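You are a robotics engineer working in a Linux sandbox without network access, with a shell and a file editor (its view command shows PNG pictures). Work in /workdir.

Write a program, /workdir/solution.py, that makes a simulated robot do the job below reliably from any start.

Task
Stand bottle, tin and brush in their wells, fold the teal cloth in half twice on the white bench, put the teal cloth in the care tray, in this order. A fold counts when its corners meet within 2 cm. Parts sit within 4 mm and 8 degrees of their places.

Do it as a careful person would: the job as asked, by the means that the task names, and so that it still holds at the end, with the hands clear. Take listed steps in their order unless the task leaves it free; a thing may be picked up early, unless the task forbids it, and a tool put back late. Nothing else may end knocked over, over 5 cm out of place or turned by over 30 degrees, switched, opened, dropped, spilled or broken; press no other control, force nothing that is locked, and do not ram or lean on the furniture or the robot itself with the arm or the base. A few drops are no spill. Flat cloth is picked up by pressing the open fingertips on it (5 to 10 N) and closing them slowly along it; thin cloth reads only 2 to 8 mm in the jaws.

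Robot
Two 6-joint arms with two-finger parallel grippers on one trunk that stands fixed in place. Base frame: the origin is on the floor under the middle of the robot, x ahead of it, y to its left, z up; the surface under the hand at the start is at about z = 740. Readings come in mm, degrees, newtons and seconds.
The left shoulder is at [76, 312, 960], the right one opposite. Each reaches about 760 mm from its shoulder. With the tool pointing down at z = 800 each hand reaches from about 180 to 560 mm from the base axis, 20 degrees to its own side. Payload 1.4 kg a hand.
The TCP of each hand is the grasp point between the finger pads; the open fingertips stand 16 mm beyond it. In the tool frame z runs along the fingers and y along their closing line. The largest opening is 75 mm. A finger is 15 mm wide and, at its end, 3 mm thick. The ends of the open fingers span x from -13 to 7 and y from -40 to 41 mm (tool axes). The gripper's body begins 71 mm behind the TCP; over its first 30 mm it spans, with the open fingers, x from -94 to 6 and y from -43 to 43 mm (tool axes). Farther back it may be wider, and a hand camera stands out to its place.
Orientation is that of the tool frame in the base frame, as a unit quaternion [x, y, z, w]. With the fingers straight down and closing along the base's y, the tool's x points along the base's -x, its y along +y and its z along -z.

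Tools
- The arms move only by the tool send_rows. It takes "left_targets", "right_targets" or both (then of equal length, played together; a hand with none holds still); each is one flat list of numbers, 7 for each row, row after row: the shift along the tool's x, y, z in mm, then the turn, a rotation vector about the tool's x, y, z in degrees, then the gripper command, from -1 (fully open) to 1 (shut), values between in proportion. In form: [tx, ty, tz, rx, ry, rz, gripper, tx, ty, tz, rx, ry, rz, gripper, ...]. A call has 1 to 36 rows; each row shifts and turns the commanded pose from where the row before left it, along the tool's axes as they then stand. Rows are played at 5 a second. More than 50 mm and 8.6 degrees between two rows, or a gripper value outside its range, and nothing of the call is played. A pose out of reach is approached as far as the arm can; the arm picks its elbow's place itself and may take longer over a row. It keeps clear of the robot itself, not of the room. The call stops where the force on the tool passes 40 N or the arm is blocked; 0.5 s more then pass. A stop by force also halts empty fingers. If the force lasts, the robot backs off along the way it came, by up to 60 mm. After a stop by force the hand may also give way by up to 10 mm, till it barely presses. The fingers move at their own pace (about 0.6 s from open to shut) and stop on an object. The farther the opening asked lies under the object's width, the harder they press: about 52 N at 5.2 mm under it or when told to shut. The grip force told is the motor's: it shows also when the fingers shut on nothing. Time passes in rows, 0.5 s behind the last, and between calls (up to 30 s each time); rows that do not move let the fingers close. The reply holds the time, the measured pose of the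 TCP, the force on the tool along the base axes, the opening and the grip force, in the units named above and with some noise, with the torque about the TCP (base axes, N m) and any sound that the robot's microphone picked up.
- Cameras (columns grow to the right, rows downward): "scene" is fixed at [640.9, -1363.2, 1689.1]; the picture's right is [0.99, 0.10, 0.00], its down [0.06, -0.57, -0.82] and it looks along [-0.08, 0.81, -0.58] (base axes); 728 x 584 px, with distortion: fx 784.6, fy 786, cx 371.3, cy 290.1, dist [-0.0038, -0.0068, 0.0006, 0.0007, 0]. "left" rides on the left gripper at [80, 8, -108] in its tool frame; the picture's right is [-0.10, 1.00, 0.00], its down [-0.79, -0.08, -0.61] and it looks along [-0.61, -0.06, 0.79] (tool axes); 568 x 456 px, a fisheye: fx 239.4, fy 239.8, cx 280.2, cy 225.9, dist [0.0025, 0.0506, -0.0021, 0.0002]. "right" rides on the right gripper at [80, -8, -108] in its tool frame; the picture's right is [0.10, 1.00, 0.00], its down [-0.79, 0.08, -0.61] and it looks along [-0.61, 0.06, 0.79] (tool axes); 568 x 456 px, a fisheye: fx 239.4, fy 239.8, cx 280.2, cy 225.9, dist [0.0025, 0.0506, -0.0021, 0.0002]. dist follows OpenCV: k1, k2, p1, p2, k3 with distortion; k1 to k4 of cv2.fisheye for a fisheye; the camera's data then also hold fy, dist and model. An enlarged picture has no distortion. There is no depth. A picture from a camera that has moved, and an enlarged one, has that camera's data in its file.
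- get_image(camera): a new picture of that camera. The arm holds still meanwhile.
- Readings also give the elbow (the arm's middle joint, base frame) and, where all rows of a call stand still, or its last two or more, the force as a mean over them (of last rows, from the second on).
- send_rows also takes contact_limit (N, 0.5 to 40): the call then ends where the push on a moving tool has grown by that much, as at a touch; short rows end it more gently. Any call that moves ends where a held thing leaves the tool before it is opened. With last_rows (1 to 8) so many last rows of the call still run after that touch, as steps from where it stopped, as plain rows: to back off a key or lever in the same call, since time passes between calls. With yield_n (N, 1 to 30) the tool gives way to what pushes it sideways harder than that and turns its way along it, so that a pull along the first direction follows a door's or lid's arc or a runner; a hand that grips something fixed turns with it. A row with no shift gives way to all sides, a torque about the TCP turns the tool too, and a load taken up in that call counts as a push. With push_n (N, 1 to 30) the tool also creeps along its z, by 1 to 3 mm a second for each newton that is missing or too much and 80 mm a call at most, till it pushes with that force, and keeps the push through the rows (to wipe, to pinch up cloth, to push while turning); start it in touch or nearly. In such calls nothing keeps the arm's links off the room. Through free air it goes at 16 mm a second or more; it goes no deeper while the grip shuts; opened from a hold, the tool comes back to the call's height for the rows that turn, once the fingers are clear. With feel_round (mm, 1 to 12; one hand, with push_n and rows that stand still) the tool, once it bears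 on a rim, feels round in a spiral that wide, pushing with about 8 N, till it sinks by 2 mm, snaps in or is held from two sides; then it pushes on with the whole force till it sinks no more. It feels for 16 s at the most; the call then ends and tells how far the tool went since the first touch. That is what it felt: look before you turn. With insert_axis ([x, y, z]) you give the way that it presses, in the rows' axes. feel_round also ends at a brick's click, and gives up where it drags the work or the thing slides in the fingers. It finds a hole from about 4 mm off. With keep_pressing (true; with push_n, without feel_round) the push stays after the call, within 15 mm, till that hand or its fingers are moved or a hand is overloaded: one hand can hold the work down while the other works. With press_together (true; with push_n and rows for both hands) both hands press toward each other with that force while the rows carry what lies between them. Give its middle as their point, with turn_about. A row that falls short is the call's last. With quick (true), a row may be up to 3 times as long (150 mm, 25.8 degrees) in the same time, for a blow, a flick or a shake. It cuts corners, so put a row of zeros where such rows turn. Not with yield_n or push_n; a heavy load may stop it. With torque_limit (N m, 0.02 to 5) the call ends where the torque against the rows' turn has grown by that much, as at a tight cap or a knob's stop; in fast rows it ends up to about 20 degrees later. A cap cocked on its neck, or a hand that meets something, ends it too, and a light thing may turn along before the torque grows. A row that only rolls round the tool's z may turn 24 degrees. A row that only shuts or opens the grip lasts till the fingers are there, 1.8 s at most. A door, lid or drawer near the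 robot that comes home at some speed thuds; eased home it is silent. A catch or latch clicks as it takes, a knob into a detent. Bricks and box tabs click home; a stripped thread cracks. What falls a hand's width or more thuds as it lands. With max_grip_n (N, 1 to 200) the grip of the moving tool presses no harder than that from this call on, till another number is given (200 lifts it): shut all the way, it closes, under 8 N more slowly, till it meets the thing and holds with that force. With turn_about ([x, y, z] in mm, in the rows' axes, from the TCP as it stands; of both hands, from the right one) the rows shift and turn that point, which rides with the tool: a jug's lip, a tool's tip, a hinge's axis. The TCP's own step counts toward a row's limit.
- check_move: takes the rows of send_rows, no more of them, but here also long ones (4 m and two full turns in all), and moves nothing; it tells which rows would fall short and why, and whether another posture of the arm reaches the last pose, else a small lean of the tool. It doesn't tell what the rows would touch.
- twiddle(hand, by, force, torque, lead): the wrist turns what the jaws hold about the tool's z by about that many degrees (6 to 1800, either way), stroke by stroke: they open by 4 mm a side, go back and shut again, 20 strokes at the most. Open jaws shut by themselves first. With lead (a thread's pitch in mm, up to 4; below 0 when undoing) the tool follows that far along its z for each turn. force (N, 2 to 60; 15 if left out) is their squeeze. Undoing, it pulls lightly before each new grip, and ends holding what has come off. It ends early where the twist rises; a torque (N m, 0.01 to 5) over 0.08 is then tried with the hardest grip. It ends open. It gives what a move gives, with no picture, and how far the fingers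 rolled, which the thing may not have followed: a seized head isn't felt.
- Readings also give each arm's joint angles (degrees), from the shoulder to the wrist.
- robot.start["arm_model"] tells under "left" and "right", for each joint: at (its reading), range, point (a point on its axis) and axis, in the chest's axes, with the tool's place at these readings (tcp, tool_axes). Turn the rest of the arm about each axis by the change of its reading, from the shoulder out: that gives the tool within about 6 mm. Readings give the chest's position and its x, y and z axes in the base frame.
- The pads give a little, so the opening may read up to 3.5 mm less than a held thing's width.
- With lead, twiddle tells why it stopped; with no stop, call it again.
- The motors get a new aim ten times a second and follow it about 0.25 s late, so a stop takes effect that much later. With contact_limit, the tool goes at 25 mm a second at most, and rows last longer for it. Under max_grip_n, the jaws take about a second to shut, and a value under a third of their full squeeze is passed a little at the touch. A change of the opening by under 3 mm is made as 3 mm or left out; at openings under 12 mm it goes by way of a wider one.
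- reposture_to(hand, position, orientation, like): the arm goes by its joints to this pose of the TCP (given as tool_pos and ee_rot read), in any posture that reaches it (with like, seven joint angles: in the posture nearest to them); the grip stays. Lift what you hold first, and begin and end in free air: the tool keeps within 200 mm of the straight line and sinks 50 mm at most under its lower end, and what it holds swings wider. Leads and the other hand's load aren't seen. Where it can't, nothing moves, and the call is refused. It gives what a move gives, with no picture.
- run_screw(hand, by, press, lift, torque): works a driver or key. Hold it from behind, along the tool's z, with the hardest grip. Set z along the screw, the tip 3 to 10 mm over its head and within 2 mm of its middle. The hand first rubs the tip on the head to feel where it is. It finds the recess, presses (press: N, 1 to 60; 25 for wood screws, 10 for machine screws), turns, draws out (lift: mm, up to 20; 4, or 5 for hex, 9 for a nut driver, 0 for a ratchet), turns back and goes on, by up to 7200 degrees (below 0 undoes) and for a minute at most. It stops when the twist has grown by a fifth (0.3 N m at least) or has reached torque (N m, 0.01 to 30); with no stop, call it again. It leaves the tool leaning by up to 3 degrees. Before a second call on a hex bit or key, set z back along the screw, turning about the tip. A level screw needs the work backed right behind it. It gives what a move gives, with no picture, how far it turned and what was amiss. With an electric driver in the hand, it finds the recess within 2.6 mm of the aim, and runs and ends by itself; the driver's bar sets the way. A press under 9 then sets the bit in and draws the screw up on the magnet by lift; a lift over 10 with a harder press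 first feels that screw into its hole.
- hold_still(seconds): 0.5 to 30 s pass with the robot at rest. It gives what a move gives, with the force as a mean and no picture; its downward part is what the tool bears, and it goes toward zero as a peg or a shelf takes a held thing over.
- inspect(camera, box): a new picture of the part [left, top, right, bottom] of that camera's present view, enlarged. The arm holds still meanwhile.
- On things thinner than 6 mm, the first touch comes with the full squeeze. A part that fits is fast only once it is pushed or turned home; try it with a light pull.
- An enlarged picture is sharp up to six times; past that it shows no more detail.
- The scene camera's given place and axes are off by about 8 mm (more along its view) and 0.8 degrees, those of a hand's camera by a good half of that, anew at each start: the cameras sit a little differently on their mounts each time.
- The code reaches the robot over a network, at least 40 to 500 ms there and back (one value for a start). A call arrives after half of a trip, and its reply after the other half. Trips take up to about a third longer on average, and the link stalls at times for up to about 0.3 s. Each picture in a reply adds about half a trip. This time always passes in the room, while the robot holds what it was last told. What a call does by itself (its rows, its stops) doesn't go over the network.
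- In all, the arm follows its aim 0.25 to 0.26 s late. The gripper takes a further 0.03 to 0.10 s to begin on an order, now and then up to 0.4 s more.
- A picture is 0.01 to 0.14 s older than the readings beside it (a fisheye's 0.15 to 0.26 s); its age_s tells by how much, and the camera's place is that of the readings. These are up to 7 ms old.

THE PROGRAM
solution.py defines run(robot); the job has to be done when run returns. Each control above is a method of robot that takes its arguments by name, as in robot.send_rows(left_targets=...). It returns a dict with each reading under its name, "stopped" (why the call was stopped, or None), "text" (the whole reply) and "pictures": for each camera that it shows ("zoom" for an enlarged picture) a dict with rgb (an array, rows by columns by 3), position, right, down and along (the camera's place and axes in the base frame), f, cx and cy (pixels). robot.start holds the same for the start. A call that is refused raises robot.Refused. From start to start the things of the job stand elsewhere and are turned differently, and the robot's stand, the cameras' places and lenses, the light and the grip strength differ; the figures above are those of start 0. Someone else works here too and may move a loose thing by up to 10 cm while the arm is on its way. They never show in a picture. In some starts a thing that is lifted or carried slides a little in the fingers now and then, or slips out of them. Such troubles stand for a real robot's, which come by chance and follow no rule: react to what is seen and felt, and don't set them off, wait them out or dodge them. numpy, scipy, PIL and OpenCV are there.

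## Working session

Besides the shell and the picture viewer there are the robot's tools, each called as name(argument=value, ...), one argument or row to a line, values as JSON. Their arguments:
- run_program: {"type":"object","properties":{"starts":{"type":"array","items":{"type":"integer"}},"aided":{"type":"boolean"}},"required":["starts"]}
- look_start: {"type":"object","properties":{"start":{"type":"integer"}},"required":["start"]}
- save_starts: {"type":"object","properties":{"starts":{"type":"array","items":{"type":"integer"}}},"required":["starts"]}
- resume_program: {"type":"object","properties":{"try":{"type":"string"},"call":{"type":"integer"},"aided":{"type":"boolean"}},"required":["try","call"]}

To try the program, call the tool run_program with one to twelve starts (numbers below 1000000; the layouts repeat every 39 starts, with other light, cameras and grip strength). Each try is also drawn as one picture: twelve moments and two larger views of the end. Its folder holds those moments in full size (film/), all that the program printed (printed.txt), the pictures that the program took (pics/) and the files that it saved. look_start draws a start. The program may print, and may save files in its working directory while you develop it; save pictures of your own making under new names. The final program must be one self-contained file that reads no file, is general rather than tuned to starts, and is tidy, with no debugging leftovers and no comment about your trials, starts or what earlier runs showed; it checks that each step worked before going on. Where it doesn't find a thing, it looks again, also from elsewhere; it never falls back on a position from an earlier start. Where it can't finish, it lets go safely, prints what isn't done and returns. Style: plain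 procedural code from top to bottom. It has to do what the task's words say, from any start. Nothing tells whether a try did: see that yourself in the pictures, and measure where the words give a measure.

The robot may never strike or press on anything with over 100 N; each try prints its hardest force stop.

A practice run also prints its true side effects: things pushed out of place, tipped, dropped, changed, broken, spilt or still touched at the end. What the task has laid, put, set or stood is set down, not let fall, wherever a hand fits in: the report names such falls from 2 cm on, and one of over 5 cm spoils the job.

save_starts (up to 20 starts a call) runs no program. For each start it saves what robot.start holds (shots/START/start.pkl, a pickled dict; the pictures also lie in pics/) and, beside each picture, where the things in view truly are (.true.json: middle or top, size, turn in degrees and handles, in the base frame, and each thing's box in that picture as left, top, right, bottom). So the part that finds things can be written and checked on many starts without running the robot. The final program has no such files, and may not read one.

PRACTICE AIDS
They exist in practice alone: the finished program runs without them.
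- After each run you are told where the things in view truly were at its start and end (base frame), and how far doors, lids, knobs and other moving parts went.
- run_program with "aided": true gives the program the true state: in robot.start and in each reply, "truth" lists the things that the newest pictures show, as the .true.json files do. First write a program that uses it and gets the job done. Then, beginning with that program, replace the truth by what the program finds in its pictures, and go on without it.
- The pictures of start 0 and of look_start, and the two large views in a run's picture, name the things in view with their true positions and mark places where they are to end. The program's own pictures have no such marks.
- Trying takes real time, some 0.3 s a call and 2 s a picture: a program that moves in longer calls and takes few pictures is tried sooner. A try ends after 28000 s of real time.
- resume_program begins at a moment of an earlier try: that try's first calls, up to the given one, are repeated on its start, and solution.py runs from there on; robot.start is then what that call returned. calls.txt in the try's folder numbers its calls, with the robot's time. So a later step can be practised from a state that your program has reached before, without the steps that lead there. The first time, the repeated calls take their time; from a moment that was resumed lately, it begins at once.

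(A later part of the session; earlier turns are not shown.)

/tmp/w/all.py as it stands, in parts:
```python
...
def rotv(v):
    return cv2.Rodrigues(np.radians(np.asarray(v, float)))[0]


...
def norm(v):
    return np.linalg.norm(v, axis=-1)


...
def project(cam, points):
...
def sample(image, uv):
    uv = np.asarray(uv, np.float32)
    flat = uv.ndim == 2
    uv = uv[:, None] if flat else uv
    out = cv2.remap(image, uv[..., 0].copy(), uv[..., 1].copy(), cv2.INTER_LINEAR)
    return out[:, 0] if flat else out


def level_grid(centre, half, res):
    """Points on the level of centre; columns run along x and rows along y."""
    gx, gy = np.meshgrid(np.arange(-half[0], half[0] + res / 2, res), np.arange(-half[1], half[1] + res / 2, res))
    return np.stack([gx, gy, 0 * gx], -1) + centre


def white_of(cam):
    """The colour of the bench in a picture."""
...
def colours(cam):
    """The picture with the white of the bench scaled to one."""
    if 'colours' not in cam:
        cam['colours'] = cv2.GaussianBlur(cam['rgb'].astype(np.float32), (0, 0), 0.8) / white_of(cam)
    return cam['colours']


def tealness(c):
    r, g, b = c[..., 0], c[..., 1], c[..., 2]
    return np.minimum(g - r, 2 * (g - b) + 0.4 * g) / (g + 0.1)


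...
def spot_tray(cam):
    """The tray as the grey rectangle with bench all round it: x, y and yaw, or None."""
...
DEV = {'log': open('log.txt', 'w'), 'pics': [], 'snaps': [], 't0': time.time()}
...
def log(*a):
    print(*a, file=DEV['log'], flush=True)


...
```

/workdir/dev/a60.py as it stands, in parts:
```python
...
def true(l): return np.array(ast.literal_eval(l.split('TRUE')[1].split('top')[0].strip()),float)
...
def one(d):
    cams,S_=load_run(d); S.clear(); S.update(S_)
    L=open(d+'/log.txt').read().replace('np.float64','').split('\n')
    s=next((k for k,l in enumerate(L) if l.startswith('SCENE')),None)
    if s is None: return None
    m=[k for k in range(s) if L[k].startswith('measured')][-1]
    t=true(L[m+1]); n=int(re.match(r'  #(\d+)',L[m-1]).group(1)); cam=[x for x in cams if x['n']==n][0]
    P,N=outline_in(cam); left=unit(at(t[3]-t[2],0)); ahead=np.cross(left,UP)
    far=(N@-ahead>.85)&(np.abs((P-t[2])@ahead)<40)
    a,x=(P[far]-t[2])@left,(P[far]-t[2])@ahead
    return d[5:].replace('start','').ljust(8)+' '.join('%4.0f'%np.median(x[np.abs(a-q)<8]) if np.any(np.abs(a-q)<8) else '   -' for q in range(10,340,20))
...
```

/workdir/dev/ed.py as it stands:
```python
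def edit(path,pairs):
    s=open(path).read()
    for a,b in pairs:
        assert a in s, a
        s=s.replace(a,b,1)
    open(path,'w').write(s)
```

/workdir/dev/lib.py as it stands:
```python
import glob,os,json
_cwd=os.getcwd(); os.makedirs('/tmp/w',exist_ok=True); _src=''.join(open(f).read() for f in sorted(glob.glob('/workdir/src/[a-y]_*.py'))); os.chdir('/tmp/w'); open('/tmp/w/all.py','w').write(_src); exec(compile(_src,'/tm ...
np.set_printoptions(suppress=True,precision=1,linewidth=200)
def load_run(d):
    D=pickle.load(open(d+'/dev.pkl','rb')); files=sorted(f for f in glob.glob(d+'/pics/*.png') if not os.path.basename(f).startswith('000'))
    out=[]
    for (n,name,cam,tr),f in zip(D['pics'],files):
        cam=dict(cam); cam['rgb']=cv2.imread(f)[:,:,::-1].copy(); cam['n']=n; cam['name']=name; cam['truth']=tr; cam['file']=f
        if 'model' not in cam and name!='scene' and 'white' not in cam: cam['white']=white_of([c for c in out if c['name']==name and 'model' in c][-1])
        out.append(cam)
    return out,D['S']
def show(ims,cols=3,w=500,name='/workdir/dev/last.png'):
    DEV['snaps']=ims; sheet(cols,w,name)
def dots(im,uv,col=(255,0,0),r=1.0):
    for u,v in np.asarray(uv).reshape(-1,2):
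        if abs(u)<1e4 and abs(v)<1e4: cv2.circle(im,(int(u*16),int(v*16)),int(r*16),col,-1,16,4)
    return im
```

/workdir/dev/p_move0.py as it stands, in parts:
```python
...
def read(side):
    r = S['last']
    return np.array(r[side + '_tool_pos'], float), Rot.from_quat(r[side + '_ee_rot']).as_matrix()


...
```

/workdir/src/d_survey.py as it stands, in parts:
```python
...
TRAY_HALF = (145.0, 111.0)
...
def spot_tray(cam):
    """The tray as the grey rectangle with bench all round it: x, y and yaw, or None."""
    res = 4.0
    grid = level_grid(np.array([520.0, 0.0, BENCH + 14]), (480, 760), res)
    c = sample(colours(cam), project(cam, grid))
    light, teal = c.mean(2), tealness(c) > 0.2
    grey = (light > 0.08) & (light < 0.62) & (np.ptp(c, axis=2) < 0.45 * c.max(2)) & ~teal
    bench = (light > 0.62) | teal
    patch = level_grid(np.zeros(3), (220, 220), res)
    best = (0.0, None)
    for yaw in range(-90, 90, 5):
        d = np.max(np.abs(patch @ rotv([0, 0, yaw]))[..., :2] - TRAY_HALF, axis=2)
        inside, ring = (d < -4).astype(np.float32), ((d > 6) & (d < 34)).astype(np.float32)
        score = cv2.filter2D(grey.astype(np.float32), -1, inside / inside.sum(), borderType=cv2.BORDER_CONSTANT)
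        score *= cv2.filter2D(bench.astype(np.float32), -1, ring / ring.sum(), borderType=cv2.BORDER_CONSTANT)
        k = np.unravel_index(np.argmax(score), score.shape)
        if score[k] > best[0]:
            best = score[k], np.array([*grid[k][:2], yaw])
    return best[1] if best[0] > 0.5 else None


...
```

```bash
cd /workdir; cat src/e_wells.py; grep -n -B12 -A6 "passed its limi" runs/072_start77/log.txt | cut -c1-230 | sed 's/np.float64//g'
```

```text
# ---------------------------------------------------------------- standing the things in their wells

# How far a thing may be from where it is thought to be: on a level top, anyhow, and in the fingers.
ON_LEVEL = np.array([6, 6, 1.5, 1.5, 1.5, 8])
ANYHOW = np.array([10, 10, 8, 10, 10, 10])
IN_HAND = np.array([5, 1, 5, 1.5, 8, 1.5])
WIDE = (12, 7, 4, 2, 1)


def zoom_on(robot, camera, points, margin):
    return close_up(robot, camera, np.concatenate([points + margin * d for d in np.r_[np.eye(3), -np.eye(3)]]))


def refit(robot, camera, name, pose):
    """The pose of a thing that lies free near pose, fitted in an enlarged picture; None where it is not there."""
    cam = zoom_on(robot, camera, points_at(name, pose), 14.0)
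    sunk = WELLS[name][2] if norm(pose[0] - well_of(name)[0]) < 10 else -1.0
    found, agree = fit_thing(cam, name, pose, ON_LEVEL, reaches=WIDE[1:], sunk=sunk)
    if agree < 0.75:
        other, better = fit_thing(cam, name, pose, ANYHOW, reaches=WIDE, sunk=sunk)
        if better > max(agree + 0.15, 0.7):
            found, agree = other, better
    log_fit('free', name, found, [agree])  #DEV
    points = points_at(name, found)
    return found if agree > 0.55 and -10 < points[:, 2].min() - BENCH < (32 if tray_gap(points) < 10 else 13) else None


def search(robot, camera, name, places):
    """Looks for a thing at these places in a new picture. Gives its pose or None."""
    cam = picture(robot, camera)
    for toppled in (False, True) if name == 'bottle' else (False,):
        left = places
        for _ in range(3):
            guess, score = spot_thing(cam, name, left, toppled)
            log('spot', name, camera, toppled, None if guess is None else guess[0], score)  #DEV
            if score < 0.55:
                break
            found = refit(robot, camera, name, guess)
            if found:
                return found
            left = left[norm(left - at(middle_of(name, guess), BENCH)) > 30]
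    return None


def find_thing(robot, name):
    """Looks for a thing all over the bench, with the scene camera and then from the hands. Gives whether it found it."""
    views = [('scene', None)] + [(s, leaned(s, (at(arm_base(s) + r * along(a * SIGN[s]), BENCH + 205), tool(a * SIGN[s] + turn))))
                                 for s in SIDES for r, a, turn in ((260, 0, 0), (400, 10, 0), (400, -25, 40), (300, -50, 0))]
    for camera, pose in views:
        park(robot, [s for s in SIDES if s != camera])
        if pose:
            travel(robot, {camera: pose})
            wait(robot, [camera])
        found = search(robot, camera, name, bench_points((480, 720), 3.0))
        if found:
            S['things'][name] = found
            return True
    S['things'].pop(name, None)
    return False


def look_again(robot, side, name):
    """Looks from a hand for a thing at or round its last place. Gives whether it found it."""
    pose = S['things'][name]
    picture(robot, side)
    found = refit(robot, side, name, pose) or search(robot, side, name, level_grid(at(pose[0], BENCH), (140, 140), 2.5).reshape(-1, 3))
    S['things'][name] = found or pose
    return found is not None


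def shift_with(grip, name, old, new):
    """The hand's pose after a thing has turned out to lie at new instead of old."""
    axes = long_axis(name, old), long_axis(name, new)
    turn = rotv([0, 0, 0 if axes[0] is None or axes[1] is None else wrap(heading(axes[1]) - heading(axes[0]), 180)])
    return middle_of(name, new) + turn @ (grip[0] - middle_of(name, old)), turn @ grip[1]


def holds(side):
    return width(side) > 8 and squeeze(side) > 15


def seen_in_hand(robot, side, name, held):
    """The pose of a held thing in the hand, which it may have slid or turned in."""
    hand = where(side)
    pose, pads = onto(hand, held), hand[0] + 8 * hand[1][:, 2]
    cam = zoom_on(robot, side, points_at(name, pose), 8.0)
    fits = [fit_thing(cam, name, pose, IN_HAND, hand[1], pads)]
    if fits[0][1] < 0.7:
        drops = range(0, 70, 10) if name == 'bottle' else (0, 8)
        cam = zoom_on(robot, side, np.r_[points_at(name, pose), points_at(name, raised(pose, -drops[-1]))], 18.0)
        guesses = [shifted(raised(pose, -drop), np.array([0, 0, 0, 0, turn, 0.0]), hand[1], pads) for drop in drops for turn in (0, -14, 14)]
        fits += [fit_thing(cam, name, guess, 2 * IN_HAND, hand[1], pads, WIDE) for guess in guesses]
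    pose, agree = max(fits, key=lambda f: f[1])
    log_fit('held', name, pose, [fits[0][1], agree], within(held, within(hand, pose)))  #DEV
    return within(hand, pose) if agree > 0.5 else held


def back_off(robot, side, name):
    take_up([side], 0.5)
    move(robot, {side: leaned(side, backed(where(side), BACK_OFF[name]), 0.0, 12)}, step=12)


def pick(robot, side, name, grip):
    """Takes hold of a thing, looking at it on the way there. Gives its pose in the hand, or None."""
    planned, aim = S['things'][name], grip
    set_grip(robot, [side], 75)
    for stage in ('over', 'before', 'at'):
        before = backed(aim, BACK_OFF[name])
        if stage == 'at':
            found = not any(correct(robot, {side: backed(aim, by)}, step=12.0) for by in (14.0, 1.0))
            found = found and refit(robot, side, name, S['things'][name])
            S['things'][name] = found or S['things'][name]
        else:
            go_to(robot, {side: over(side, before) if stage == 'over' else before})
            wait(robot, [side])
            found = look_again(robot, side, name) or stage == 'over'
        last, aim = aim, shift_with(grip, name, planned, S['things'][name])
        if not found or row_count(last, aim, 12.0, 8.0) > 1 or upright(planned) != upright(S['things'][name]):
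            return back_off(robot, side, name) if stage == 'at' else None
    settle(robot, {side: aim}, 1.3, 2)
    held = within(where(side), found)
    set_grip(robot, [side], 0)
    if not holds(side):
        wait(robot, [side], 2)
    if not holds(side) or abs(width(side) - THICKNESS[name]) > 7:
        set_grip(robot, [side], 75, 2)
        return back_off(robot, side, name)
    return held[0] - [0, middle_of(name, held)[1], 0], held[1]


def sag_of(side):
    return max((S['aim'][side][0] - reading(side)[0])[2], 0.0)


def hoist(robot, side, name, held):
    """Lifts a held thing just clear of the bench, or of the tray where that is under it. Gives the hand's pose there."""
    points = points_at(name, onto(where(side), held))
    pose = raised(where(side), max(BENCH + (36 if tray_gap(points, 999.0) < 12 else CLEAR[name]) - points[:, 2].min(), 0.0))
    for _ in range(3):
        if where(side)[0][2] < pose[0][2] - 4 and holds(side):
            move(robot, {side: leaned(side, raised(pose, sag_of(side)), 1.0, 24)}, step=8)
    return pose


def bear(robot, side, way):
    """Takes a loaded hand through poses, two at a time. Gives whether it got there with the jaws as wide as before."""
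    opening = width(side)
    for k in range(0, len(way), 2):
        if move(robot, {side: way[k:k + 2]}, step=22) or abs(width(side) - opening) > 1.2:
            return False
    return True


def bring(robot, side, name, held, goal, lift):
    """Carries a held thing to lift over goal. Gives its pose in the hand, or None where it is lost, and whether it got there."""
    for _ in range(6):
        start = hoist(robot, side, name, held)
        if not holds(side):
            break
        held = seen_in_hand(robot, side, name, held)
        if points_at(name, onto(where(side), held))[:, 2].min() < BENCH + 9:
            continue
        value, _, pose = best_place(side, name, goal, held, lift)
        if value < -8 and goal[1] is not None:
            break
        end = raised(pose, lift)
        if bear(robot, side, carry_way(side, name, held, start, end, sag_of(side))):
            correct(robot, {side: leaned(side, end, 3.0, 10)})
        if not holds(side):
            break
        picture(robot, side)
        held = seen_in_hand(robot, side, name, held)
        if norm(onto(where(side), held)[0] - goal[0] - lift * UP) < 16:
            return held, True
    if not holds(side):
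        S['things'][name] = standing(at(onto(where(side), held)[0], BENCH), heading(onto(where(side), held)[1][:, 0]))
    return held if holds(side) else None, False


def lower(robot, side, pose, heights):
    """Lets a loaded hand down onto pose by steps, righting it on the way. Gives how far over pose it came to rest."""
    for height in heights:
        correct(robot, {side: raised(pose, height)}, step=6.0)
    nudge(robot, {side: -(where(side)[0][2] - pose[0][2] + 3) * UP}, step=3.5)
    return where(side)[0][2] - pose[0][2]


def release(robot, side, name):
    """Lets what the thing stands on bear the load, opens and draws back."""
    here, there = S['aim'][side], raised(reading(side), -1.5)
    rows = straight(here, there, 1 + int(row_count(here, there, 5.0, 2.0)))
    play(robot, {side: [(*pose, S['grip'][side]) for pose in rows]})
    set_grip(robot, [side], THICKNESS[name] + 14, 2)
    back_off(robot, side, name)


def set_down(robot, side, name, held, goal):
    """Stands a held thing at a free place, or straight under the hand where it can't get there. Gives whether it stands."""
    held, there = bring(robot, side, name, held, goal, CLEAR[name])
    if held:
        pose = best_place(side, name, goal, held, CLEAR[name])[2]
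        if not there:
            pose = raised(where(side), BENCH - points_at(name, onto(where(side), held))[:, 2].min())
        lower(robot, side, pose, (10, 4))
        foot, axes = onto(where(side), held)
        S['things'][name] = standing(at(foot, CLOTH_LEVEL), heading(axes[:, 0]))
        release(robot, side, name)
    return held is not None


def offset_from(cam, place, pose):
    """How far pose lies beside place, once it is slid along the line of sight to the level of place."""
    line = pose[0] - cam['position']
    return pose[0] - place[0] - line * (pose[0][2] - place[0][2]) / line[2]


def seen_well(robot, side, name, held, guess, span):
    """The pose of the well under a held thing with the picture that shows it; None where it is not there."""
    cam = zoom_on(robot, side, np.r_[around(guess, 36, 20), points_at(name, (guess, well_of(name)[1]))[::3]], 9.0)
    well, agree = fit_well(cam, name, covers(cam, name, onto(where(side), held)), guess, span)
    log_fit('well', name, well, [agree], within(well_of(name), well))  #DEV
    return (standing(well[0], heading(well[1][:, 0])) if agree > 0.6 else None), cam


def nearest_place(side, name, goal, held, lift):
    return min(places_for(side, name, goal, held), key=lambda option: row_count(where(side), raised(option[1], lift), 10.0, 1.0))


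def centre_brush(robot, side, held, well):
    """Slides the brush, whose bristles have play in their well, to the middle of it."""
    for _ in range(3):
        held = seen_in_hand(robot, side, 'brush', held)
        seen, cam = seen_well(robot, side, 'brush', held, well[0], 3.0)
        if not seen or not holds(side):
            break
        off = offset_from(cam, nearest_place(side, 'brush', seen, held, 0)[0], onto(where(side), held))
        log('centre', off)  #DEV
        if not 1.3 < norm(off) < 9:
            break
        settle(robot, {side: (where(side)[0] - off + 0.5 * UP, where(side)[1])}, 0.7, 3)


def seat(robot, name, held):
    """Stands the thing in the right hand in its well, else on the cloth. Gives whether it has set it down."""
    side, depth = 'right', WELLS[name][2] - 4
    for attempt in range(4):
        held, there = bring(robot, side, name, held, well_of(name), 34)
        well = seen_well(robot, side, name, held, well_of(name)[0], 9.0)[0] if there else None
        if not well:
            break
        pose = nearest_place(side, name, well, held, 34)[1]
        pose = pose[0] + min(attempt, 1) * 1.5 * along(120 * attempt), pose[1]
        short = lower(robot, side, pose, (26, depth + 5, depth + 1.5))
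        if 3 < short < depth - 4:
            nudge(robot, {side: -8 * UP}, step=2.0)
        log('short', short, where(side)[0] - pose[0])  #DEV
        if holds(side) and short < depth - 4:
            if name == 'brush':
                centre_brush(robot, side, held, well)
            release(robot, side, name)
            S['things'][name] = well
            if look_again(robot, side, name):
                off = offset_from(S[side + '_view'], well, S['things'][name])
                log('seated?', off, S['things'][name][0][2] - well[0][2], vec_of(within(well, S['things'][name])[1]))  #DEV
                if norm(off) < 7 and S['things'][name][1][2, 2] > np.cos(np.radians(6)):
                    S['things'][name] = well_of(name)
                    S['seated'].append(name)
            return True
    return held is not None and set_down(robot, side, name, held, handover_spots()[0])


def stand_in_well(robot, name):
    """Takes a thing to its well, by way of the cloth where the right hand can't do it alone. Gives whether it is there."""
    known = handed = False
    for _ in range(12):
        if not known and not find_thing(robot, name):
            break
        side = 'right'
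        value, grip, goal = best_grip(side, name, [well_of(name)], 34)
        if value < (-8 if handed else 2):
            options = [(*best_grip(s, name, handover_spots(), CLEAR[name]), s) for s in SIDES]
            value, grip, goal, side = max(options, key=lambda option: option[0])
        log('PLAN', name, side, value, S['things'][name][0], goal[0])  #DEV
        if value < -12:
            break
        park(robot, [s for s in SIDES if s != side])
        planned = S['things'][name]
        held = pick(robot, side, name, grip)
        if not held:
            known, handed = norm(S['things'][name][0] - planned[0]) > 12, False
            S['missed'] += [] if known else [(side, grip)]
            continue
        known = handed = seat(robot, name, held) if goal[1] is not None else set_down(robot, side, name, held, goal)
        if name in S['seated']:
            return True
        if not known:
            set_grip(robot, [side], 75)
            go_to(robot, {side: over(side, where(side))})
            known = look_again(robot, side, name)
        if goal[1] is not None:
            find_tray(robot)
    return False
92-  #66 t68.6 l n3 p[380.1 212.3 867.3] d[-3.5  2.3 -1.2] dR[-0.1  0.6  0. ] F[-4.4  0.7 -2.5] w38.0 g55.5  
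93-  #67 t70.0 l n4 p[378.5 148.8 864.6] d[-2.7  1.1 -3.8] dR[-0.1  0.3  0.2] F[-2.3  1.7 -1.8] w38.0 g55.0  
94-  #68 t71.3 l n4 p[376.8  86.7 863.4] d[-2.   1.6 -5. ] dR[-0.1  0.3  0. ] F[-3.1  3.6 -2.4] w38.0 g55.0  
95-  #69 t72.7 l n4 p[373.6  27.  864.7] d[-2.8  4.3 -4.8] dR[0.1 0.2 0.4] F[-8.3  6.9 -1.6] w38.0 g55.1  
96-  #70 t73.9 l n3 p[374.7  -4.7 865.3] d[-0.5  3.9 -4.1] dR[0.1 0.1 0.4] F[-1.7  2.5 -2.4] w38.0 g54.9  
97-  #71 t74.6 l n1 p[375.7  -7.8 864.5] d[-0.1  4.7 -3.6] dR[0.1 0.3 0.6] F[ 2.3 -3.4 -0.5] w38.0 g54.9  
98-  #72 picture left 
99-  #73 picture left zoom
100-  FIT held bottle [0.97, 0.97] foot [371.7  -5.2 773.2] tilt [ 3.5 -2.1] change [-7.5 -1.3  0.1] [-0.5  3.9  0.2] true [360.0, -12.0, 827.0] tilt 5 err [15.2  4.8  3.1]
101-  #74 t76.3 l n4 p[377.2 -12.  850. ] d[0.5 1.7 3.6] dR[ 0.3 -0.2  0.4] F[ 2.5 -2.1  3.2] w23.2 g55.0  
102-  #75 t77.5 l n3 p[378.2 -11.2 848.1] d[ 2.1 -0.5 15. ] dR[ 0.1 -0.8  0.2] F[ 2.2 -2.8  9.2] w23.2 g54.9  
103-  #76 t79.2 l n6 p[377.8 -10.8 846.6] d[ 1.8 -0.1 31.8] dR[-0.4 -1.3  0.2] F[ 0.4 -1.3 15.3] w23.2 g55.1  
104:  #77 t80.5 l n1 p[377.2  -8.9 849.7] d[-0.6  1.9  4.6] dR[ 0.2 -0.1  0. ] F[ 1.3 -0.4  0.6] w23.2 g55.3  stopped in row 1 (left hand): the force on the tool passed its limit at 40 N (the readings are from after the stop); the
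105-  #78 t81.9 l n2 p[377.2  -9.  849.5] d[-0.1 -0.1 -0.2] dR[-0.  0.  0.] F[-0.5 -0.1  1.8] w54.0 g0.0  
106-  #79 t83.8 l n7 p[362.1   1.3 908.7] d[  0.2  -0.7 -10.4] dR[-0.   0.2 -0.1] F[ 0.7 -0.9 -0.8] w54.0 g0.0  
107-PLAN bottle right 25.2401826646706 [381.1 -12.4 741.5] [ 567.5 -237.5  744. ]
108-  #80 t88.8 l n13 p[251.4 299.3 994.5] d[ 1.6 -0.7 -5.4] dR[-0.3 -0.3 -0.2] F[ 1.8 -1.7  2.1] w54.0 g0.1  
109-  #81 t89.5 r n1 p[ 252.7 -300.6  999.9] d[ 1.7 -0.6 -0.2] dR[-0.2 -0.  -0. ] F[0.2 0.2 0.1] w75.0 g0.2  
110-  #82 t92.7 r n13 p[366.3 -28.1 915. ] d[ 0.8 -1.8  0. ] dR[-0.3  0.2 -0. ] F[-1.9 -2.5 -1.2] w75.0 g0.0  
```

```bash
cd /workdir; cat shots/44/pics/000_scene.true.json | head -c 1500; echo; cat > dev/a63.py <<'E'
exec(open('/workdir/dev/lib.py').read())
from multiprocessing import Pool
def one(d):
    st=pickle.load(open(d+'/start.pkl','rb')); T=json.load(open(d+'/pics/000_scene.true.json'))
    cam={k: np.asarray(v, float) if k in ('position', 'right', 'down', 'along') else v for k, v in st['pictures']['scene'].items()}
    T=T if isinstance(T,list) else T.get('things',T)
    tr=[t for t in T if t['name']=='care tray' and 'top' in t][0]
    g=level_grid(np.array(tr['top'],float),(60,60),5); c=sample(colours(cam),project(cam,g)).reshape(-1,3)
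    cl=[t for t in T if 'cloth' in t['name']][0]; k=sample(colours(cam),project(cam,level_grid(np.array(cl['centre'],float),(100,100),5))).reshape(-1,3)
    tray=spot_tray(cam)
    return d,white_of(cam),np.median(c,0),np.median(k,0),np.median(tealness(k)),None if tray is None else tray-[tr['top'][0]+34,tr['top'][1],0]
with Pool(8) as p: R=p.map(one,glob.glob('shots/*'))
np.set_printoptions(precision=2)
R.sort(key=lambda r:r[2].mean())
for r in R[:5]+R[-12:]: print(*r)
print([r[0] for r in R if r[5] is None or norm(r[5][:2])>45])
E
python3 dev/a63.py
```

```text
{"time_s": 0.0, "things": [{"name": "polish bottle", "centre": [652.0, 180.0, 797.0], "size": [40.0, 40.0, 114.0], "yaw": -18.0, "tilt": 0, "foot_top_z": [740.0, 854.0], "box": [442, 158, 462, 208]}, {"name": "wax tin", "centre": [407.0, 175.0, 756.0], "size": [48.0, 48.0, 32.0], "yaw": 32.0, "tilt": 0, "foot_top_z": [740.0, 772.0], "box": [337, 186, 357, 208]}, {"name": "upholstery brush", "centre": [372.0, 318.0, 758.0], "size": [80.0, 31.0, 36.0], "yaw": -107.0, "tilt": 0, "foot_top_z": [740.0, 776.0], "box": [325, 153, 347, 180]}, {"name": "teal cloth", "centre": [554.0, -48.0, 741.0], "corners": [[379.0, -213.0, 741.0], [721.0, -219.0, 741.0], [720.0, 124.0, 741.0], [378.0, 130.0, 741.0]], "top_z": 742.0, "own_corners": [[378.0, 130.0, 741.0], [379.0, -213.0, 741.0], [721.0, -219.0, 741.0], [720.0, 124.0, 741.0]], "lies_open": 1.0, "box": [319, 212, 501, 316]}, {"name": "white bench", "top": [645.0, -65.0, 740.0], "size": [1190.0, 690.0], "yaw": -90.0}, {"name": "care tray", "top": [461.0, -375.0, 744.0], "size": [212.0, 212.0], "yaw": -90.0}, {"name": "care tray", "centre": [495.0, -375.0, 752.0], "size": [222.0, 290.0, 24.0], "yaw": -90.0, "tilt": 0, "foot_top_z": [740.0, 764.0], "box": [283, 318, 472, 428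]}]}
shots/17 [185. 177. 175.] [0.48 0.51 0.56] [0.34 0.66 0.62] 0.42854822 [17. 13.  0.]
shots/1002 [196. 185. 183.] [0.49 0.52 0.56] [0.29 0.63 0.58] 0.4618622 [13.  1.  0.]
shots/1013 [172. 158. 147.] [0.48 0.52 0.57] [0.41 0.69 0.66] 0.35282287 [23. 13.  0.]
shots/7 [198. 182. 179.] [0.5  0.53 0.58] [0.38 0.69 0.65] 0.40052512 [-15.  15.   0.]
shots/16 [165. 161. 156.] [0.5  0.53 0.59] [0.31 0.64 0.6 ] 0.44613883 [  1. -23.   0.]
shots/1012 [238. 238. 244.] [0.56 0.59 0.65] [0.35 0.69 0.65] 0.42414755 [ 11. -23.   0.]
shots/13 [210. 200. 190.] [0.56 0.59 0.65] [0.3  0.65 0.6 ] 0.4669429 [-15.   5.   0.]
shots/3 [228. 221. 209.] [0.55 0.59 0.66] [0.26 0.59 0.54] 0.47603527 [-1. 17.  0.]
shots/33 [218. 203. 194.] [0.57 0.59 0.65] [0.34 0.69 0.64] 0.43704444 [5. 5. 0.]
shots/0 [255. 255. 251.] [0.59 0.59 0.63] [0.48 0.76 0.69] 0.3187331 [-3.  1.  0.]
shots/20 [243. 232. 216.] [0.58 0.6  0.65] [0.32 0.67 0.62] 0.45501277 [13. 19.  0.]
shots/5 [196. 193. 189.] [0.57 0.6  0.66] [0.32 0.68 0.64] 0.46063468 [-3.  7.  0.]
shots/23 [163. 156. 149.] [0.57 0.61 0.66] [0.28 0.65 0.59] 0.49396008 [5. 1. 5.]
shots/14 [200. 187. 174.] [0.58 0.6  0.66] [0.3  0.67 0.62] 0.4820161 [ 5. -9.  0.]
shots/1003 [198. 206. 213.] [0.59 0.61 0.67] [0.32 0.69 0.64] 0.46577185 [-13.  23.   0.]
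shots/22 [221. 209. 200.] [0.6  0.63 0.68] [0.33 0.68 0.63] 0.44828874 [-11. -23.   0.]
shots/44 [255. 255. 255.] [0.75 0.78 0.84] [0.59 0.97 0.9 ] 0.34592417 [-263. -149.   75.]
['shots/44']
```

save_starts(
  starts=[1019,1020,1021,1022,1023,1024,1025,1026,1027,1028,1029,1030,1031,1032,1033,1034,1035,1036,1037,1038],
)

```text
shots/1019: start.pkl, pics/000_scene.true.json, pics/000_right.true.json, pics/000_left.true.json
shots/1020: start.pkl, pics/000_scene.true.json, pics/000_right.true.json, pics/000_left.true.json
shots/1021: start.pkl, pics/000_scene.true.json, pics/000_right.true.json, pics/000_left.true.json
shots/1022: start.pkl, pics/000_scene.true.json, pics/000_right.true.json, pics/000_left.true.json
shots/1023: start.pkl, pics/000_scene.true.json, pics/000_right.true.json, pics/000_left.true.json
shots/1024: start.pkl, pics/000_scene.true.json, pics/000_right.true.json, pics/000_left.true.json
shots/1025: start.pkl, pics/000_scene.true.json, pics/000_right.true.json, pics/000_left.true.json
shots/1026: start.pkl, pics/000_scene.true.json, pics/000_right.true.json, pics/000_left.true.json
shots/1027: start.pkl, pics/000_scene.true.json, pics/000_right.true.json, pics/000_left.true.json
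shots/1028: start.pkl, pics/000_scene.true.json, pics/000_right.true.json, pics/000_left.true.json
shots/1029: start.pkl, pics/000_scene.true.json, pics/000_right.true.json, pics/000_left.true.json
shots/1030: start.pkl, pics/000_scene.true.json, pics/000_right.true.json, pics/000_left.true.json
shots/1031: start.pkl, pics/000_scene.true.json, pics/000_right.true.json, pics/000_left.true.json
shots/1032: start.pkl, pics/000_scene.true.json, pics/000_right.true.json, pics/000_left.true.json
shots/1033: start.pkl, pics/000_scene.true.json, pics/000_right.true.json, pics/000_left.true.json
shots/1034: start.pkl, pics/000_scene.true.json, pics/000_right.true.json, pics/000_left.true.json
shots/1035: start.pkl, pics/000_scene.true.json, pics/000_right.true.json, pics/000_left.true.json
shots/1036: start.pkl, pics/000_scene.true.json, pics/000_right.true.json, pics/000_left.true.json
shots/1037: start.pkl, pics/000_scene.true.json, pics/000_right.true.json, pics/000_left.true.json
shots/1038: start.pkl, pics/000_scene.true.json, pics/000_right.true.json, pics/000_left.true.json
```

save_starts(
  starts=[1039,1040,1041,1042,1043,1044,1045,1046,1047,1048,1049,1050,1051,1052,1053,1054,1055,1056,1057,1058],
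)

```text
shots/1039: start.pkl, pics/000_scene.true.json, pics/000_right.true.json, pics/000_left.true.json
shots/1040: start.pkl, pics/000_scene.true.json, pics/000_right.true.json, pics/000_left.true.json
shots/1041: start.pkl, pics/000_scene.true.json, pics/000_right.true.json, pics/000_left.true.json
shots/1042: start.pkl, pics/000_scene.true.json, pics/000_right.true.json, pics/000_left.true.json
shots/1043: start.pkl, pics/000_scene.true.json, pics/000_right.true.json, pics/000_left.true.json
shots/1044: start.pkl, pics/000_scene.true.json, pics/000_right.true.json, pics/000_left.true.json
shots/1045: start.pkl, pics/000_scene.true.json, pics/000_right.true.json, pics/000_left.true.json
shots/1046: start.pkl, pics/000_scene.true.json, pics/000_right.true.json, pics/000_left.true.json
shots/1047: start.pkl, pics/000_scene.true.json, pics/000_right.true.json, pics/000_left.true.json
shots/1048: start.pkl, pics/000_scene.true.json, pics/000_right.true.json, pics/000_left.true.json
shots/1049: start.pkl, pics/000_scene.true.json, pics/000_right.true.json, pics/000_left.true.json
shots/1050: start.pkl, pics/000_scene.true.json, pics/000_right.true.json, pics/000_left.true.json
shots/1051: start.pkl, pics/000_scene.true.json, pics/000_right.true.json, pics/000_left.true.json
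shots/1052: start.pkl, pics/000_scene.true.json, pics/000_right.true.json, pics/000_left.true.json
shots/1053: start.pkl, pics/000_scene.true.json, pics/000_right.true.json, pics/000_left.true.json
shots/1054: start.pkl, pics/000_scene.true.json, pics/000_right.true.json, pics/000_left.true.json
shots/1055: start.pkl, pics/000_scene.true.json, pics/000_right.true.json, pics/000_left.true.json
shots/1056: start.pkl, pics/000_scene.true.json, pics/000_right.true.json, pics/000_left.true.json
shots/1057: start.pkl, pics/000_scene.true.json, pics/000_right.true.json, pics/000_left.true.json
shots/1058: start.pkl, pics/000_scene.true.json, pics/000_right.true.json, pics/000_left.true.json
```

save_starts(
  starts=[1059,1060,1061,1062,1063,1064,1065,1066,1067,1068,1069,1070,1071,1072,1073,1074,1075,1076,1077,1078],
)

```text
shots/1059: start.pkl, pics/000_scene.true.json, pics/000_right.true.json, pics/000_left.true.json
shots/1060: start.pkl, pics/000_scene.true.json, pics/000_right.true.json, pics/000_left.true.json
shots/1061: start.pkl, pics/000_scene.true.json, pics/000_right.true.json, pics/000_left.true.json
shots/1062: start.pkl, pics/000_scene.true.json, pics/000_right.true.json, pics/000_left.true.json
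shots/1063: start.pkl, pics/000_scene.true.json, pics/000_right.true.json, pics/000_left.true.json
shots/1064: start.pkl, pics/000_scene.true.json, pics/000_right.true.json, pics/000_left.true.json
shots/1065: start.pkl, pics/000_scene.true.json, pics/000_right.true.json, pics/000_left.true.json
shots/1066: start.pkl, pics/000_scene.true.json, pics/000_right.true.json, pics/000_left.true.json
shots/1067: start.pkl, pics/000_scene.true.json, pics/000_right.true.json, pics/000_left.true.json
shots/1068: start.pkl, pics/000_scene.true.json, pics/000_right.true.json, pics/000_left.true.json
shots/1069: start.pkl, pics/000_scene.true.json, pics/000_right.true.json, pics/000_left.true.json
shots/1070: start.pkl, pics/000_scene.true.json, pics/000_right.true.json, pics/000_left.true.json
shots/1071: start.pkl, pics/000_scene.true.json, pics/000_right.true.json, pics/000_left.true.json
shots/1072: start.pkl, pics/000_scene.true.json, pics/000_right.true.json, pics/000_left.true.json
shots/1073: start.pkl, pics/000_scene.true.json, pics/000_right.true.json, pics/000_left.true.json
shots/1074: start.pkl, pics/000_scene.true.json, pics/000_right.true.json, pics/000_left.true.json
shots/1075: start.pkl, pics/000_scene.true.json, pics/000_right.true.json, pics/000_left.true.json
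shots/1076: start.pkl, pics/000_scene.true.json, pics/000_right.true.json, pics/000_left.true.json
shots/1077: start.pkl, pics/000_scene.true.json, pics/000_right.true.json, pics/000_left.true.json
shots/1078: start.pkl, pics/000_scene.true.json, pics/000_right.true.json, pics/000_left.true.json
```

save_starts(
  starts=[1079,1080,1081,1082,1083,1084,1085,1086,1087,1088,1089,1090,1091,1092,1093,1094,1095,1096,1097,1098],
)

```text
shots/1079: start.pkl, pics/000_scene.true.json, pics/000_right.true.json, pics/000_left.true.json
shots/1080: start.pkl, pics/000_scene.true.json, pics/000_right.true.json, pics/000_left.true.json
shots/1081: start.pkl, pics/000_scene.true.json, pics/000_right.true.json, pics/000_left.true.json
shots/1082: start.pkl, pics/000_scene.true.json, pics/000_right.true.json, pics/000_left.true.json
shots/1083: start.pkl, pics/000_scene.true.json, pics/000_right.true.json, pics/000_left.true.json
shots/1084: start.pkl, pics/000_scene.true.json, pics/000_right.true.json, pics/000_left.true.json
shots/1085: start.pkl, pics/000_scene.true.json, pics/000_right.true.json, pics/000_left.true.json
shots/1086: start.pkl, pics/000_scene.true.json, pics/000_right.true.json, pics/000_left.true.json
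shots/1087: start.pkl, pics/000_scene.true.json, pics/000_right.true.json, pics/000_left.true.json
shots/1088: start.pkl, pics/000_scene.true.json, pics/000_right.true.json, pics/000_left.true.json
shots/1089: start.pkl, pics/000_scene.true.json, pics/000_right.true.json, pics/000_left.true.json
shots/1090: start.pkl, pics/000_scene.true.json, pics/000_right.true.json, pics/000_left.true.json
shots/1091: start.pkl, pics/000_scene.true.json, pics/000_right.true.json, pics/000_left.true.json
shots/1092: start.pkl, pics/000_scene.true.json, pics/000_right.true.json, pics/000_left.true.json
shots/1093: start.pkl, pics/000_scene.true.json, pics/000_right.true.json, pics/000_left.true.json
shots/1094: start.pkl, pics/000_scene.true.json, pics/000_right.true.json, pics/000_left.true.json
shots/1095: start.pkl, pics/000_scene.true.json, pics/000_right.true.json, pics/000_left.true.json
shots/1096: start.pkl, pics/000_scene.true.json, pics/000_right.true.json, pics/000_left.true.json
shots/1097: start.pkl, pics/000_scene.true.json, pics/000_right.true.json, pics/000_left.true.json
shots/1098: start.pkl, pics/000_scene.true.json, pics/000_right.true.json, pics/000_left.true.json
```

save_starts(
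  starts=[1099,1100,1101,1102,1103,1104,1105,1106,1107,1108,1109,1110,1111,1112,1113,1114,1115,1116,1117,1118],
)

```text
shots/1099: start.pkl, pics/000_scene.true.json, pics/000_right.true.json, pics/000_left.true.json
shots/1100: start.pkl, pics/000_scene.true.json, pics/000_right.true.json, pics/000_left.true.json
shots/1101: start.pkl, pics/000_scene.true.json, pics/000_right.true.json, pics/000_left.true.json
shots/1102: start.pkl, pics/000_scene.true.json, pics/000_right.true.json, pics/000_left.true.json
shots/1103: start.pkl, pics/000_scene.true.json, pics/000_right.true.json, pics/000_left.true.json
shots/1104: start.pkl, pics/000_scene.true.json, pics/000_right.true.json, pics/000_left.true.json
shots/1105: start.pkl, pics/000_scene.true.json, pics/000_right.true.json, pics/000_left.true.json
shots/1106: start.pkl, pics/000_scene.true.json, pics/000_right.true.json, pics/000_left.true.json
shots/1107: start.pkl, pics/000_scene.true.json, pics/000_right.true.json, pics/000_left.true.json
shots/1108: start.pkl, pics/000_scene.true.json, pics/000_right.true.json, pics/000_left.true.json
shots/1109: start.pkl, pics/000_scene.true.json, pics/000_right.true.json, pics/000_left.true.json
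shots/1110: start.pkl, pics/000_scene.true.json, pics/000_right.true.json, pics/000_left.true.json
shots/1111: start.pkl, pics/000_scene.true.json, pics/000_right.true.json, pics/000_left.true.json
shots/1112: start.pkl, pics/000_scene.true.json, pics/000_right.true.json, pics/000_left.true.json
shots/1113: start.pkl, pics/000_scene.true.json, pics/000_right.true.json, pics/000_left.true.json
shots/1114: start.pkl, pics/000_scene.true.json, pics/000_right.true.json, pics/000_left.true.json
shots/1115: start.pkl, pics/000_scene.true.json, pics/000_right.true.json, pics/000_left.true.json
shots/1116: start.pkl, pics/000_scene.true.json, pics/000_right.true.json, pics/000_left.true.json
shots/1117: start.pkl, pics/000_scene.true.json, pics/000_right.true.json, pics/000_left.true.json
shots/1118: start.pkl, pics/000_scene.true.json, pics/000_right.true.json, pics/000_left.true.json
```

```bash
cd /workdir; python3 dev/a63.py | cut -c1-140 | tail -14; cat > dev/a64.py <<'E'
exec(open('/workdir/dev/lib.py').read())
from multiprocessing import Pool
def one(d):
    st=pickle.load(open(d+'/start.pkl','rb')); out=[int(d.split('/')[1])]
    for n in ('scene','left','right'):
        cam=dict(st['pictures'][n]); w=white_of(cam); g=cam['rgb'].astype(np.float32)
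        pale=np.abs(cv2.GaussianBlur(g,(0,0),3)/w-1).max(2)<0.12
        noise=1.48*np.median(np.abs((g-cv2.GaussianBlur(g,(0,0),1.5))[pale][:,1]))
        l=g.mean(2)/w.mean(); gr=np.hypot(*np.gradient(l)); g2=np.hypot(*np.gradient(cv2.GaussianBlur(l,(0,0),2)))
        k=g2>np.percentile(g2,99.5)
        out+=[w.mean(),100*(g.min(2)>=253).mean(),100*w[0]/w[2],100*noise/w.mean(),10*(gr[k]/g2[k]).mean()]
    return out
with Pool(8) as p: R=np.array(p.map(one,glob.glob('shots/*')))
names=[f'{c} {k}' for c in ('scene','left','right') for k in ('white','sat','r/b','noise','sharp')]
for j,n in enumerate(names,1):
    o=R[np.argsort(R[:,j])]; print(n.ljust(12),'low',[(int(r[0]),round(r[j],1)) for r in o[:3]],'med %.1f'%np.median(o[:,j]),'high',[(int(r[0]),round(r[j],1)) for r in o[-4:]])
E
python3 dev/a64.py | sed 's/np.float64//g; s/, (/ (/g'
```

```text
shots/1013 [172. 158. 147.] [0.48 0.52 0.57] [0.41 0.69 0.66] 0.35282287 [23. 13.  0.]
shots/20 [243. 232. 216.] [0.58 0.6  0.65] [0.32 0.67 0.62] 0.45501277 [13. 19.  0.]
shots/5 [196. 193. 189.] [0.57 0.6  0.66] [0.32 0.68 0.64] 0.46063468 [-3.  7.  0.]
shots/1095 [229. 225. 219.] [0.57 0.6  0.66] [0.32 0.69 0.64] 0.46239397 [-9.  1.  0.]
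shots/1060 [233. 215. 201.] [0.58 0.6  0.66] [0.33 0.68 0.63] 0.45277244 [  5. -13.   0.]
shots/23 [163. 156. 149.] [0.57 0.61 0.66] [0.28 0.65 0.59] 0.49396008 [5. 1. 5.]
shots/14 [200. 187. 174.] [0.58 0.6  0.66] [0.3  0.67 0.62] 0.4820161 [ 5. -9.  0.]
shots/1077 [224. 223. 226.] [0.58 0.61 0.66] [0.33 0.69 0.65] 0.4462577 [-11. -21.   0.]
shots/1003 [198. 206. 213.] [0.59 0.61 0.67] [0.32 0.69 0.64] 0.46577185 [-13.  23.   0.]
shots/1040 [218. 207. 199.] [0.59 0.62 0.67] [0.33 0.69 0.65] 0.45742378 [ 3. -9.  0.]
shots/1027 [228. 226. 222.] [0.59 0.62 0.68] [0.31 0.65 0.61] 0.45095944 [1. 9. 0.]
shots/22 [221. 209. 200.] [0.6  0.63 0.68] [0.33 0.68 0.63] 0.44828874 [-11. -23.   0.]
shots/44 [255. 255. 255.] [0.75 0.78 0.84] [0.59 0.97 0.9 ] 0.34592417 [-263. -149.   75.]
['shots/1055', 'shots/44']
scene white  low [(1044 (125.0)) (1046 (138.3)) (1057 (144.3))] med 198.3 high [(1012 (240.0)) (1076 (241.0)) (0 (253.7)) (44 (255.0))]
scene sat    low [(1009 (0.0)) (1039 (0.0)) (1046 (0.0))] med 0.0 high [(1010 (0.8)) (1076 (1.1)) (0 (6.6)) (44 (48.8))]
scene r/b    low [(1108 (91.9)) (1082 (92.1)) (1003 (93.0))] med 105.9 high [(1013 (117.0)) (1080 (118.5)) (1009 (122.2)) (37 (122.4))]
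scene noise  low [(44 (0.3)) (0 (0.3)) (1095 (0.3))] med 0.6 high [(5 (1.2)) (1032 (1.3)) (1111 (1.3)) (1044 (1.7))]
scene sharp  low [(2 (18.4)) (33 (18.7)) (1072 (18.9))] med 21.5 high [(34 (24.5)) (1022 (25.2)) (1054 (25.3)) (1030 (25.8))]
left white   low [(1041 (135.7)) (1079 (141.7)) (1033 (143.3))] med 181.0 high [(1077 (231.3)) (1034 (233.3)) (20 (233.7)) (1003 (235.7))]
left sat     low [(1096 (0.0)) (3 (0.0)) (1039 (0.0))] med 0.0 high [(1034 (0.5)) (1099 (0.6)) (1077 (0.8)) (1003 (1.1))]
left r/b     low [(1055 (86.3)) (1110 (91.0)) (24 (95.0))] med 107.2 high [(1053 (122.1)) (1009 (123.3)) (1116 (125.3)) (1097 (129.7))]
left noise   low [(1086 (0.3)) (1068 (0.4)) (1061 (0.4))] med 0.6 high [(1026 (1.3)) (1097 (1.3)) (1045 (1.3)) (1033 (1.4))]
left sharp   low [(1086 (16.9)) (1006 (17.1)) (9 (17.1))] med 21.3 high [(1096 (27.9)) (1004 (28.0)) (1059 (28.0)) (1064 (28.9))]
right white  low [(1009 (151.3)) (2 (156.3)) (1055 (158.3))] med 194.3 high [(1078 (246.3)) (1088 (252.0)) (30 (253.3)) (19 (255.0))]
right sat    low [(1096 (0.0)) (3 (0.0)) (1039 (0.0))] med 0.0 high [(1003 (2.2)) (1088 (3.9)) (30 (5.5)) (19 (19.5))]
right r/b    low [(1045 (95.2)) (1015 (95.4)) (1085 (95.9))] med 106.7 high [(1009 (118.7)) (1086 (118.9)) (1116 (119.8)) (14 (121.1))]
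right noise  low [(30 (0.3)) (1004 (0.3)) (1099 (0.3))] med 0.7 high [(18 (1.2)) (1002 (1.2)) (1046 (1.3)) (23 (1.3))]
right sharp  low [(1089 (16.8)) (1077 (16.8)) (22 (16.9))] med 20.9 high [(12 (25.5)) (1066 (25.8)) (1035 (26.7)) (1097 (27.0))]
```

```bash
cd /workdir; python3 - <<'E'
import sys; sys.path.insert(0,'dev')
from ed import edit
edit('src/d_survey.py',[
("""    grey = (light > 0.08) & (light < 0.62) & (np.ptp(c, axis=2) < 0.45 * c.max(2)) & ~teal
    bench = (light > 0.62) | teal
    patch = level_grid(np.zeros(3), (220, 220), res)
    best = (0.0, None)
    for yaw in range(-90, 90, 5):
        d = np.max(np.abs(patch @ rotv([0, 0, yaw]))[..., :2] - TRAY_HALF, axis=2)
        inside, ring = (d < -4).astype(np.float32), ((d > 6) & (d < 34)).astype(np.float32)
        score = cv2.filter2D(grey.astype(np.float32), -1, inside / inside.sum(), borderType=cv2.BORDER_CONSTANT)
        score *= cv2.filter2D(bench.astype(np.float32), -1, ring / ring.sum(), borderType=cv2.BORDER_CONSTANT)
        k = np.unravel_index(np.argmax(score), score.shape)
        if score[k] > best[0]:
            best = score[k], np.array([*grid[k][:2], yaw])
""","""    plain = (np.ptp(c, axis=2) < 0.45 * c.max(2)) & ~teal
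    square = level_grid(np.zeros(3), (220, 220), res)
    best = (0.0, None)
    for limit in (0.6, 0.7, 0.88):
        grey, bench = (plain & (light > limit - 0.5) & (light < limit)).astype(np.float32), ((light > limit) | teal).astype(np.float32)
        for yaw in range(-90, 90, 5):
            d = np.max(np.abs(square @ rotv([0, 0, yaw]))[..., :2] - TRAY_HALF, axis=2)
            inside, ring = (d < -4).astype(np.float32), ((d > 6) & (d < 34)).astype(np.float32)
            score = cv2.filter2D(grey, -1, inside / inside.sum(), borderType=cv2.BORDER_CONSTANT)
            score *= cv2.filter2D(bench, -1, ring / ring.sum(), borderType=cv2.BORDER_CONSTANT)
            k = np.unravel_index(np.argmax(score), score.shape)
            if score[k] > best[0]:
                best = score[k], np.array([*grid[k][:2], yaw])
    log('tray score', best)  #DEV
"""),
])
E
python3 dev/a63.py | cut -c1-140 | tail -3; python3 -c "
import cv2,numpy as np
cv2.imwrite('dev/last.png',np.hstack([cv2.imread(f'shots/{n}/pics/000_scene.png') for n in (1055,1044)]))"; sort -t'(' -k3 /tmp/w/log.txt | tr -d '\0' | grep -o "float32([0-9.]*" | cut -c9-12 | sort -n | head -12 | tr '\n' ' '
```

```text
shots/22 [221. 209. 200.] [0.6  0.63 0.68] [0.33 0.68 0.63] 0.44828874 [-11. -23.   0.]
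shots/44 [255. 255. 255.] [0.75 0.78 0.84] [0.59 0.97 0.9 ] 0.34592417 [  5. -13.   0.]
['shots/1055']
0.65 0.67 0.71 0.73 0.75 0.76 0.77 0.78 0.79 0.80 0.80 0.80 
```

View /workdir/dev/last.png

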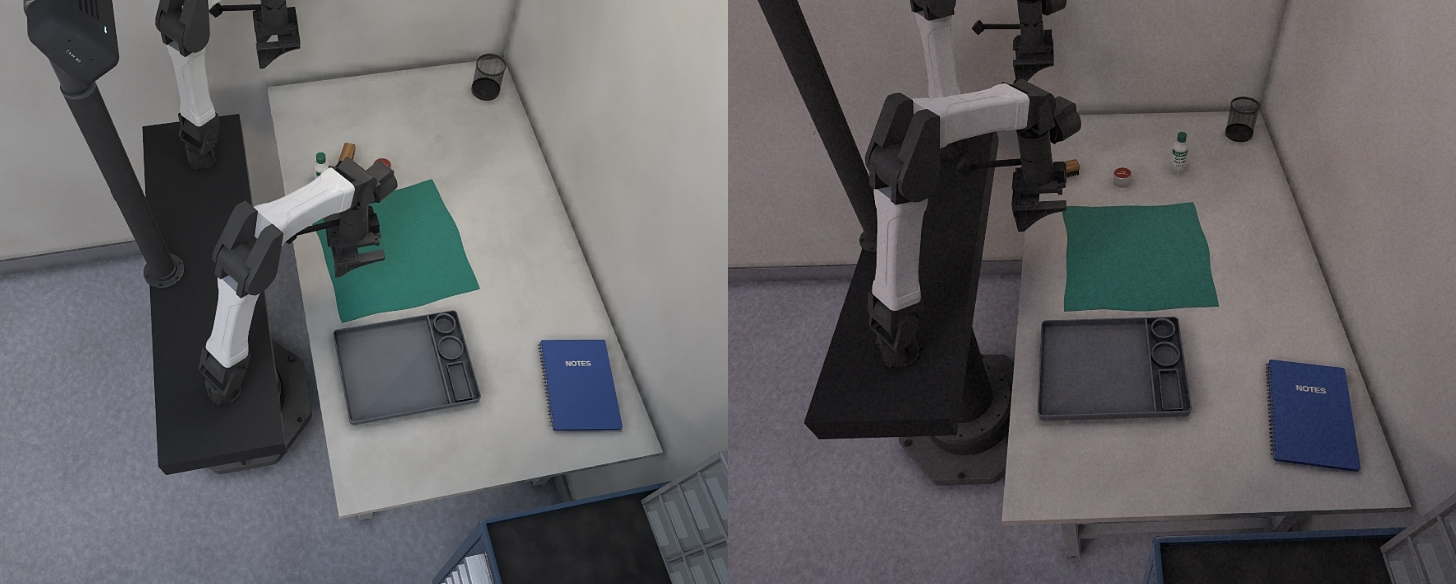

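```bash
cd /workdir; sed -i 's/print(\[r\[0\] for r in R if/print([(r[0],r[5]) for r in R if/' dev/a63.py; python3 dev/a63.py | tail -1; cat > dev/a65.py <<'E'
exec(open('/workdir/dev/lib.py').read())
ims=[]
for d,ns in (('runs/072_start77',(176,177,178,180,183,202)),('runs/038_start17',range(160,175))):
    cams,S_=load_run(d)
    for c in cams:
        if c['n'] in ns and len(ims)<12: ims.append(c['rgb']); print(d,c['n'],c['name'],c['truth'].get('wax tin'))
show(ims,4,440)
E
python3 dev/a65.py | cut -c1-220
```

```text
[('shots/1055', array([-45.,  23.,   0.]))]
runs/072_start77 176 right {'name': 'wax tin', 'centre': [400.0, -265.0, 768.0], 'size': [48.0, 48.0, 32.0], 'yaw': -7.0, 'tilt': 88, 'foot_top_z': [741.0, 795.0]}
runs/072_start77 177 right {'name': 'wax tin', 'centre': [400.0, -265.0, 768.0], 'size': [48.0, 48.0, 32.0], 'yaw': -7.0, 'tilt': 88, 'foot_top_z': [741.0, 795.0]}
runs/072_start77 178 right {'name': 'wax tin', 'centre': [400.0, -265.0, 768.0], 'size': [48.0, 48.0, 32.0], 'yaw': -7.0, 'tilt': 88, 'foot_top_z': [741.0, 795.0]}
runs/072_start77 180 scene {'name': 'wax tin', 'centre': [400.0, -265.0, 768.0], 'size': [48.0, 48.0, 32.0], 'yaw': -7.0, 'tilt': 88, 'foot_top_z': [741.0, 795.0]}
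runs/072_start77 183 scene {'name': 'wax tin', 'centre': [400.0, -265.0, 768.0], 'size': [48.0, 48.0, 32.0], 'yaw': -7.0, 'tilt': 88, 'foot_top_z': [741.0, 795.0]}
runs/072_start77 202 right {'name': 'wax tin', 'centre': [400.0, -265.0, 768.0], 'size': [48.0, 48.0, 32.0], 'yaw': -7.0, 'tilt': 88, 'foot_top_z': [741.0, 795.0]}
runs/038_start17 162 right {'name': 'wax tin', 'centre': [371.0, -63.0, 764.0], 'size': [48.0, 48.0, 32.0], 'yaw': 1.0, 'tilt': 87, 'foot_top_z': [730.0, 799.0]}
runs/038_start17 163 right {'name': 'wax tin', 'centre': [371.0, -63.0, 764.0], 'size': [48.0, 48.0, 32.0], 'yaw': 1.0, 'tilt': 87, 'foot_top_z': [730.0, 799.0]}
runs/038_start17 164 right {'name': 'wax tin', 'centre': [371.0, -63.0, 764.0], 'size': [48.0, 48.0, 32.0], 'yaw': 1.0, 'tilt': 87, 'foot_top_z': [730.0, 799.0]}
runs/038_start17 166 scene {'name': 'wax tin', 'centre': [371.0, -63.0, 764.0], 'size': [48.0, 48.0, 32.0], 'yaw': 1.0, 'tilt': 87, 'foot_top_z': [730.0, 799.0]}
runs/038_start17 168 scene {'name': 'wax tin', 'centre': [371.0, -63.0, 764.0], 'size': [48.0, 48.0, 32.0], 'yaw': 1.0, 'tilt': 87, 'foot_top_z': [730.0, 799.0]}
runs/038_start17 171 left {'name': 'wax tin', 'centre': [371.0, -63.0, 764.0], 'size': [48.0, 48.0, 32.0], 'yaw': 1.0, 'tilt': 87, 'foot_top_z': [730.0, 799.0]}
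```

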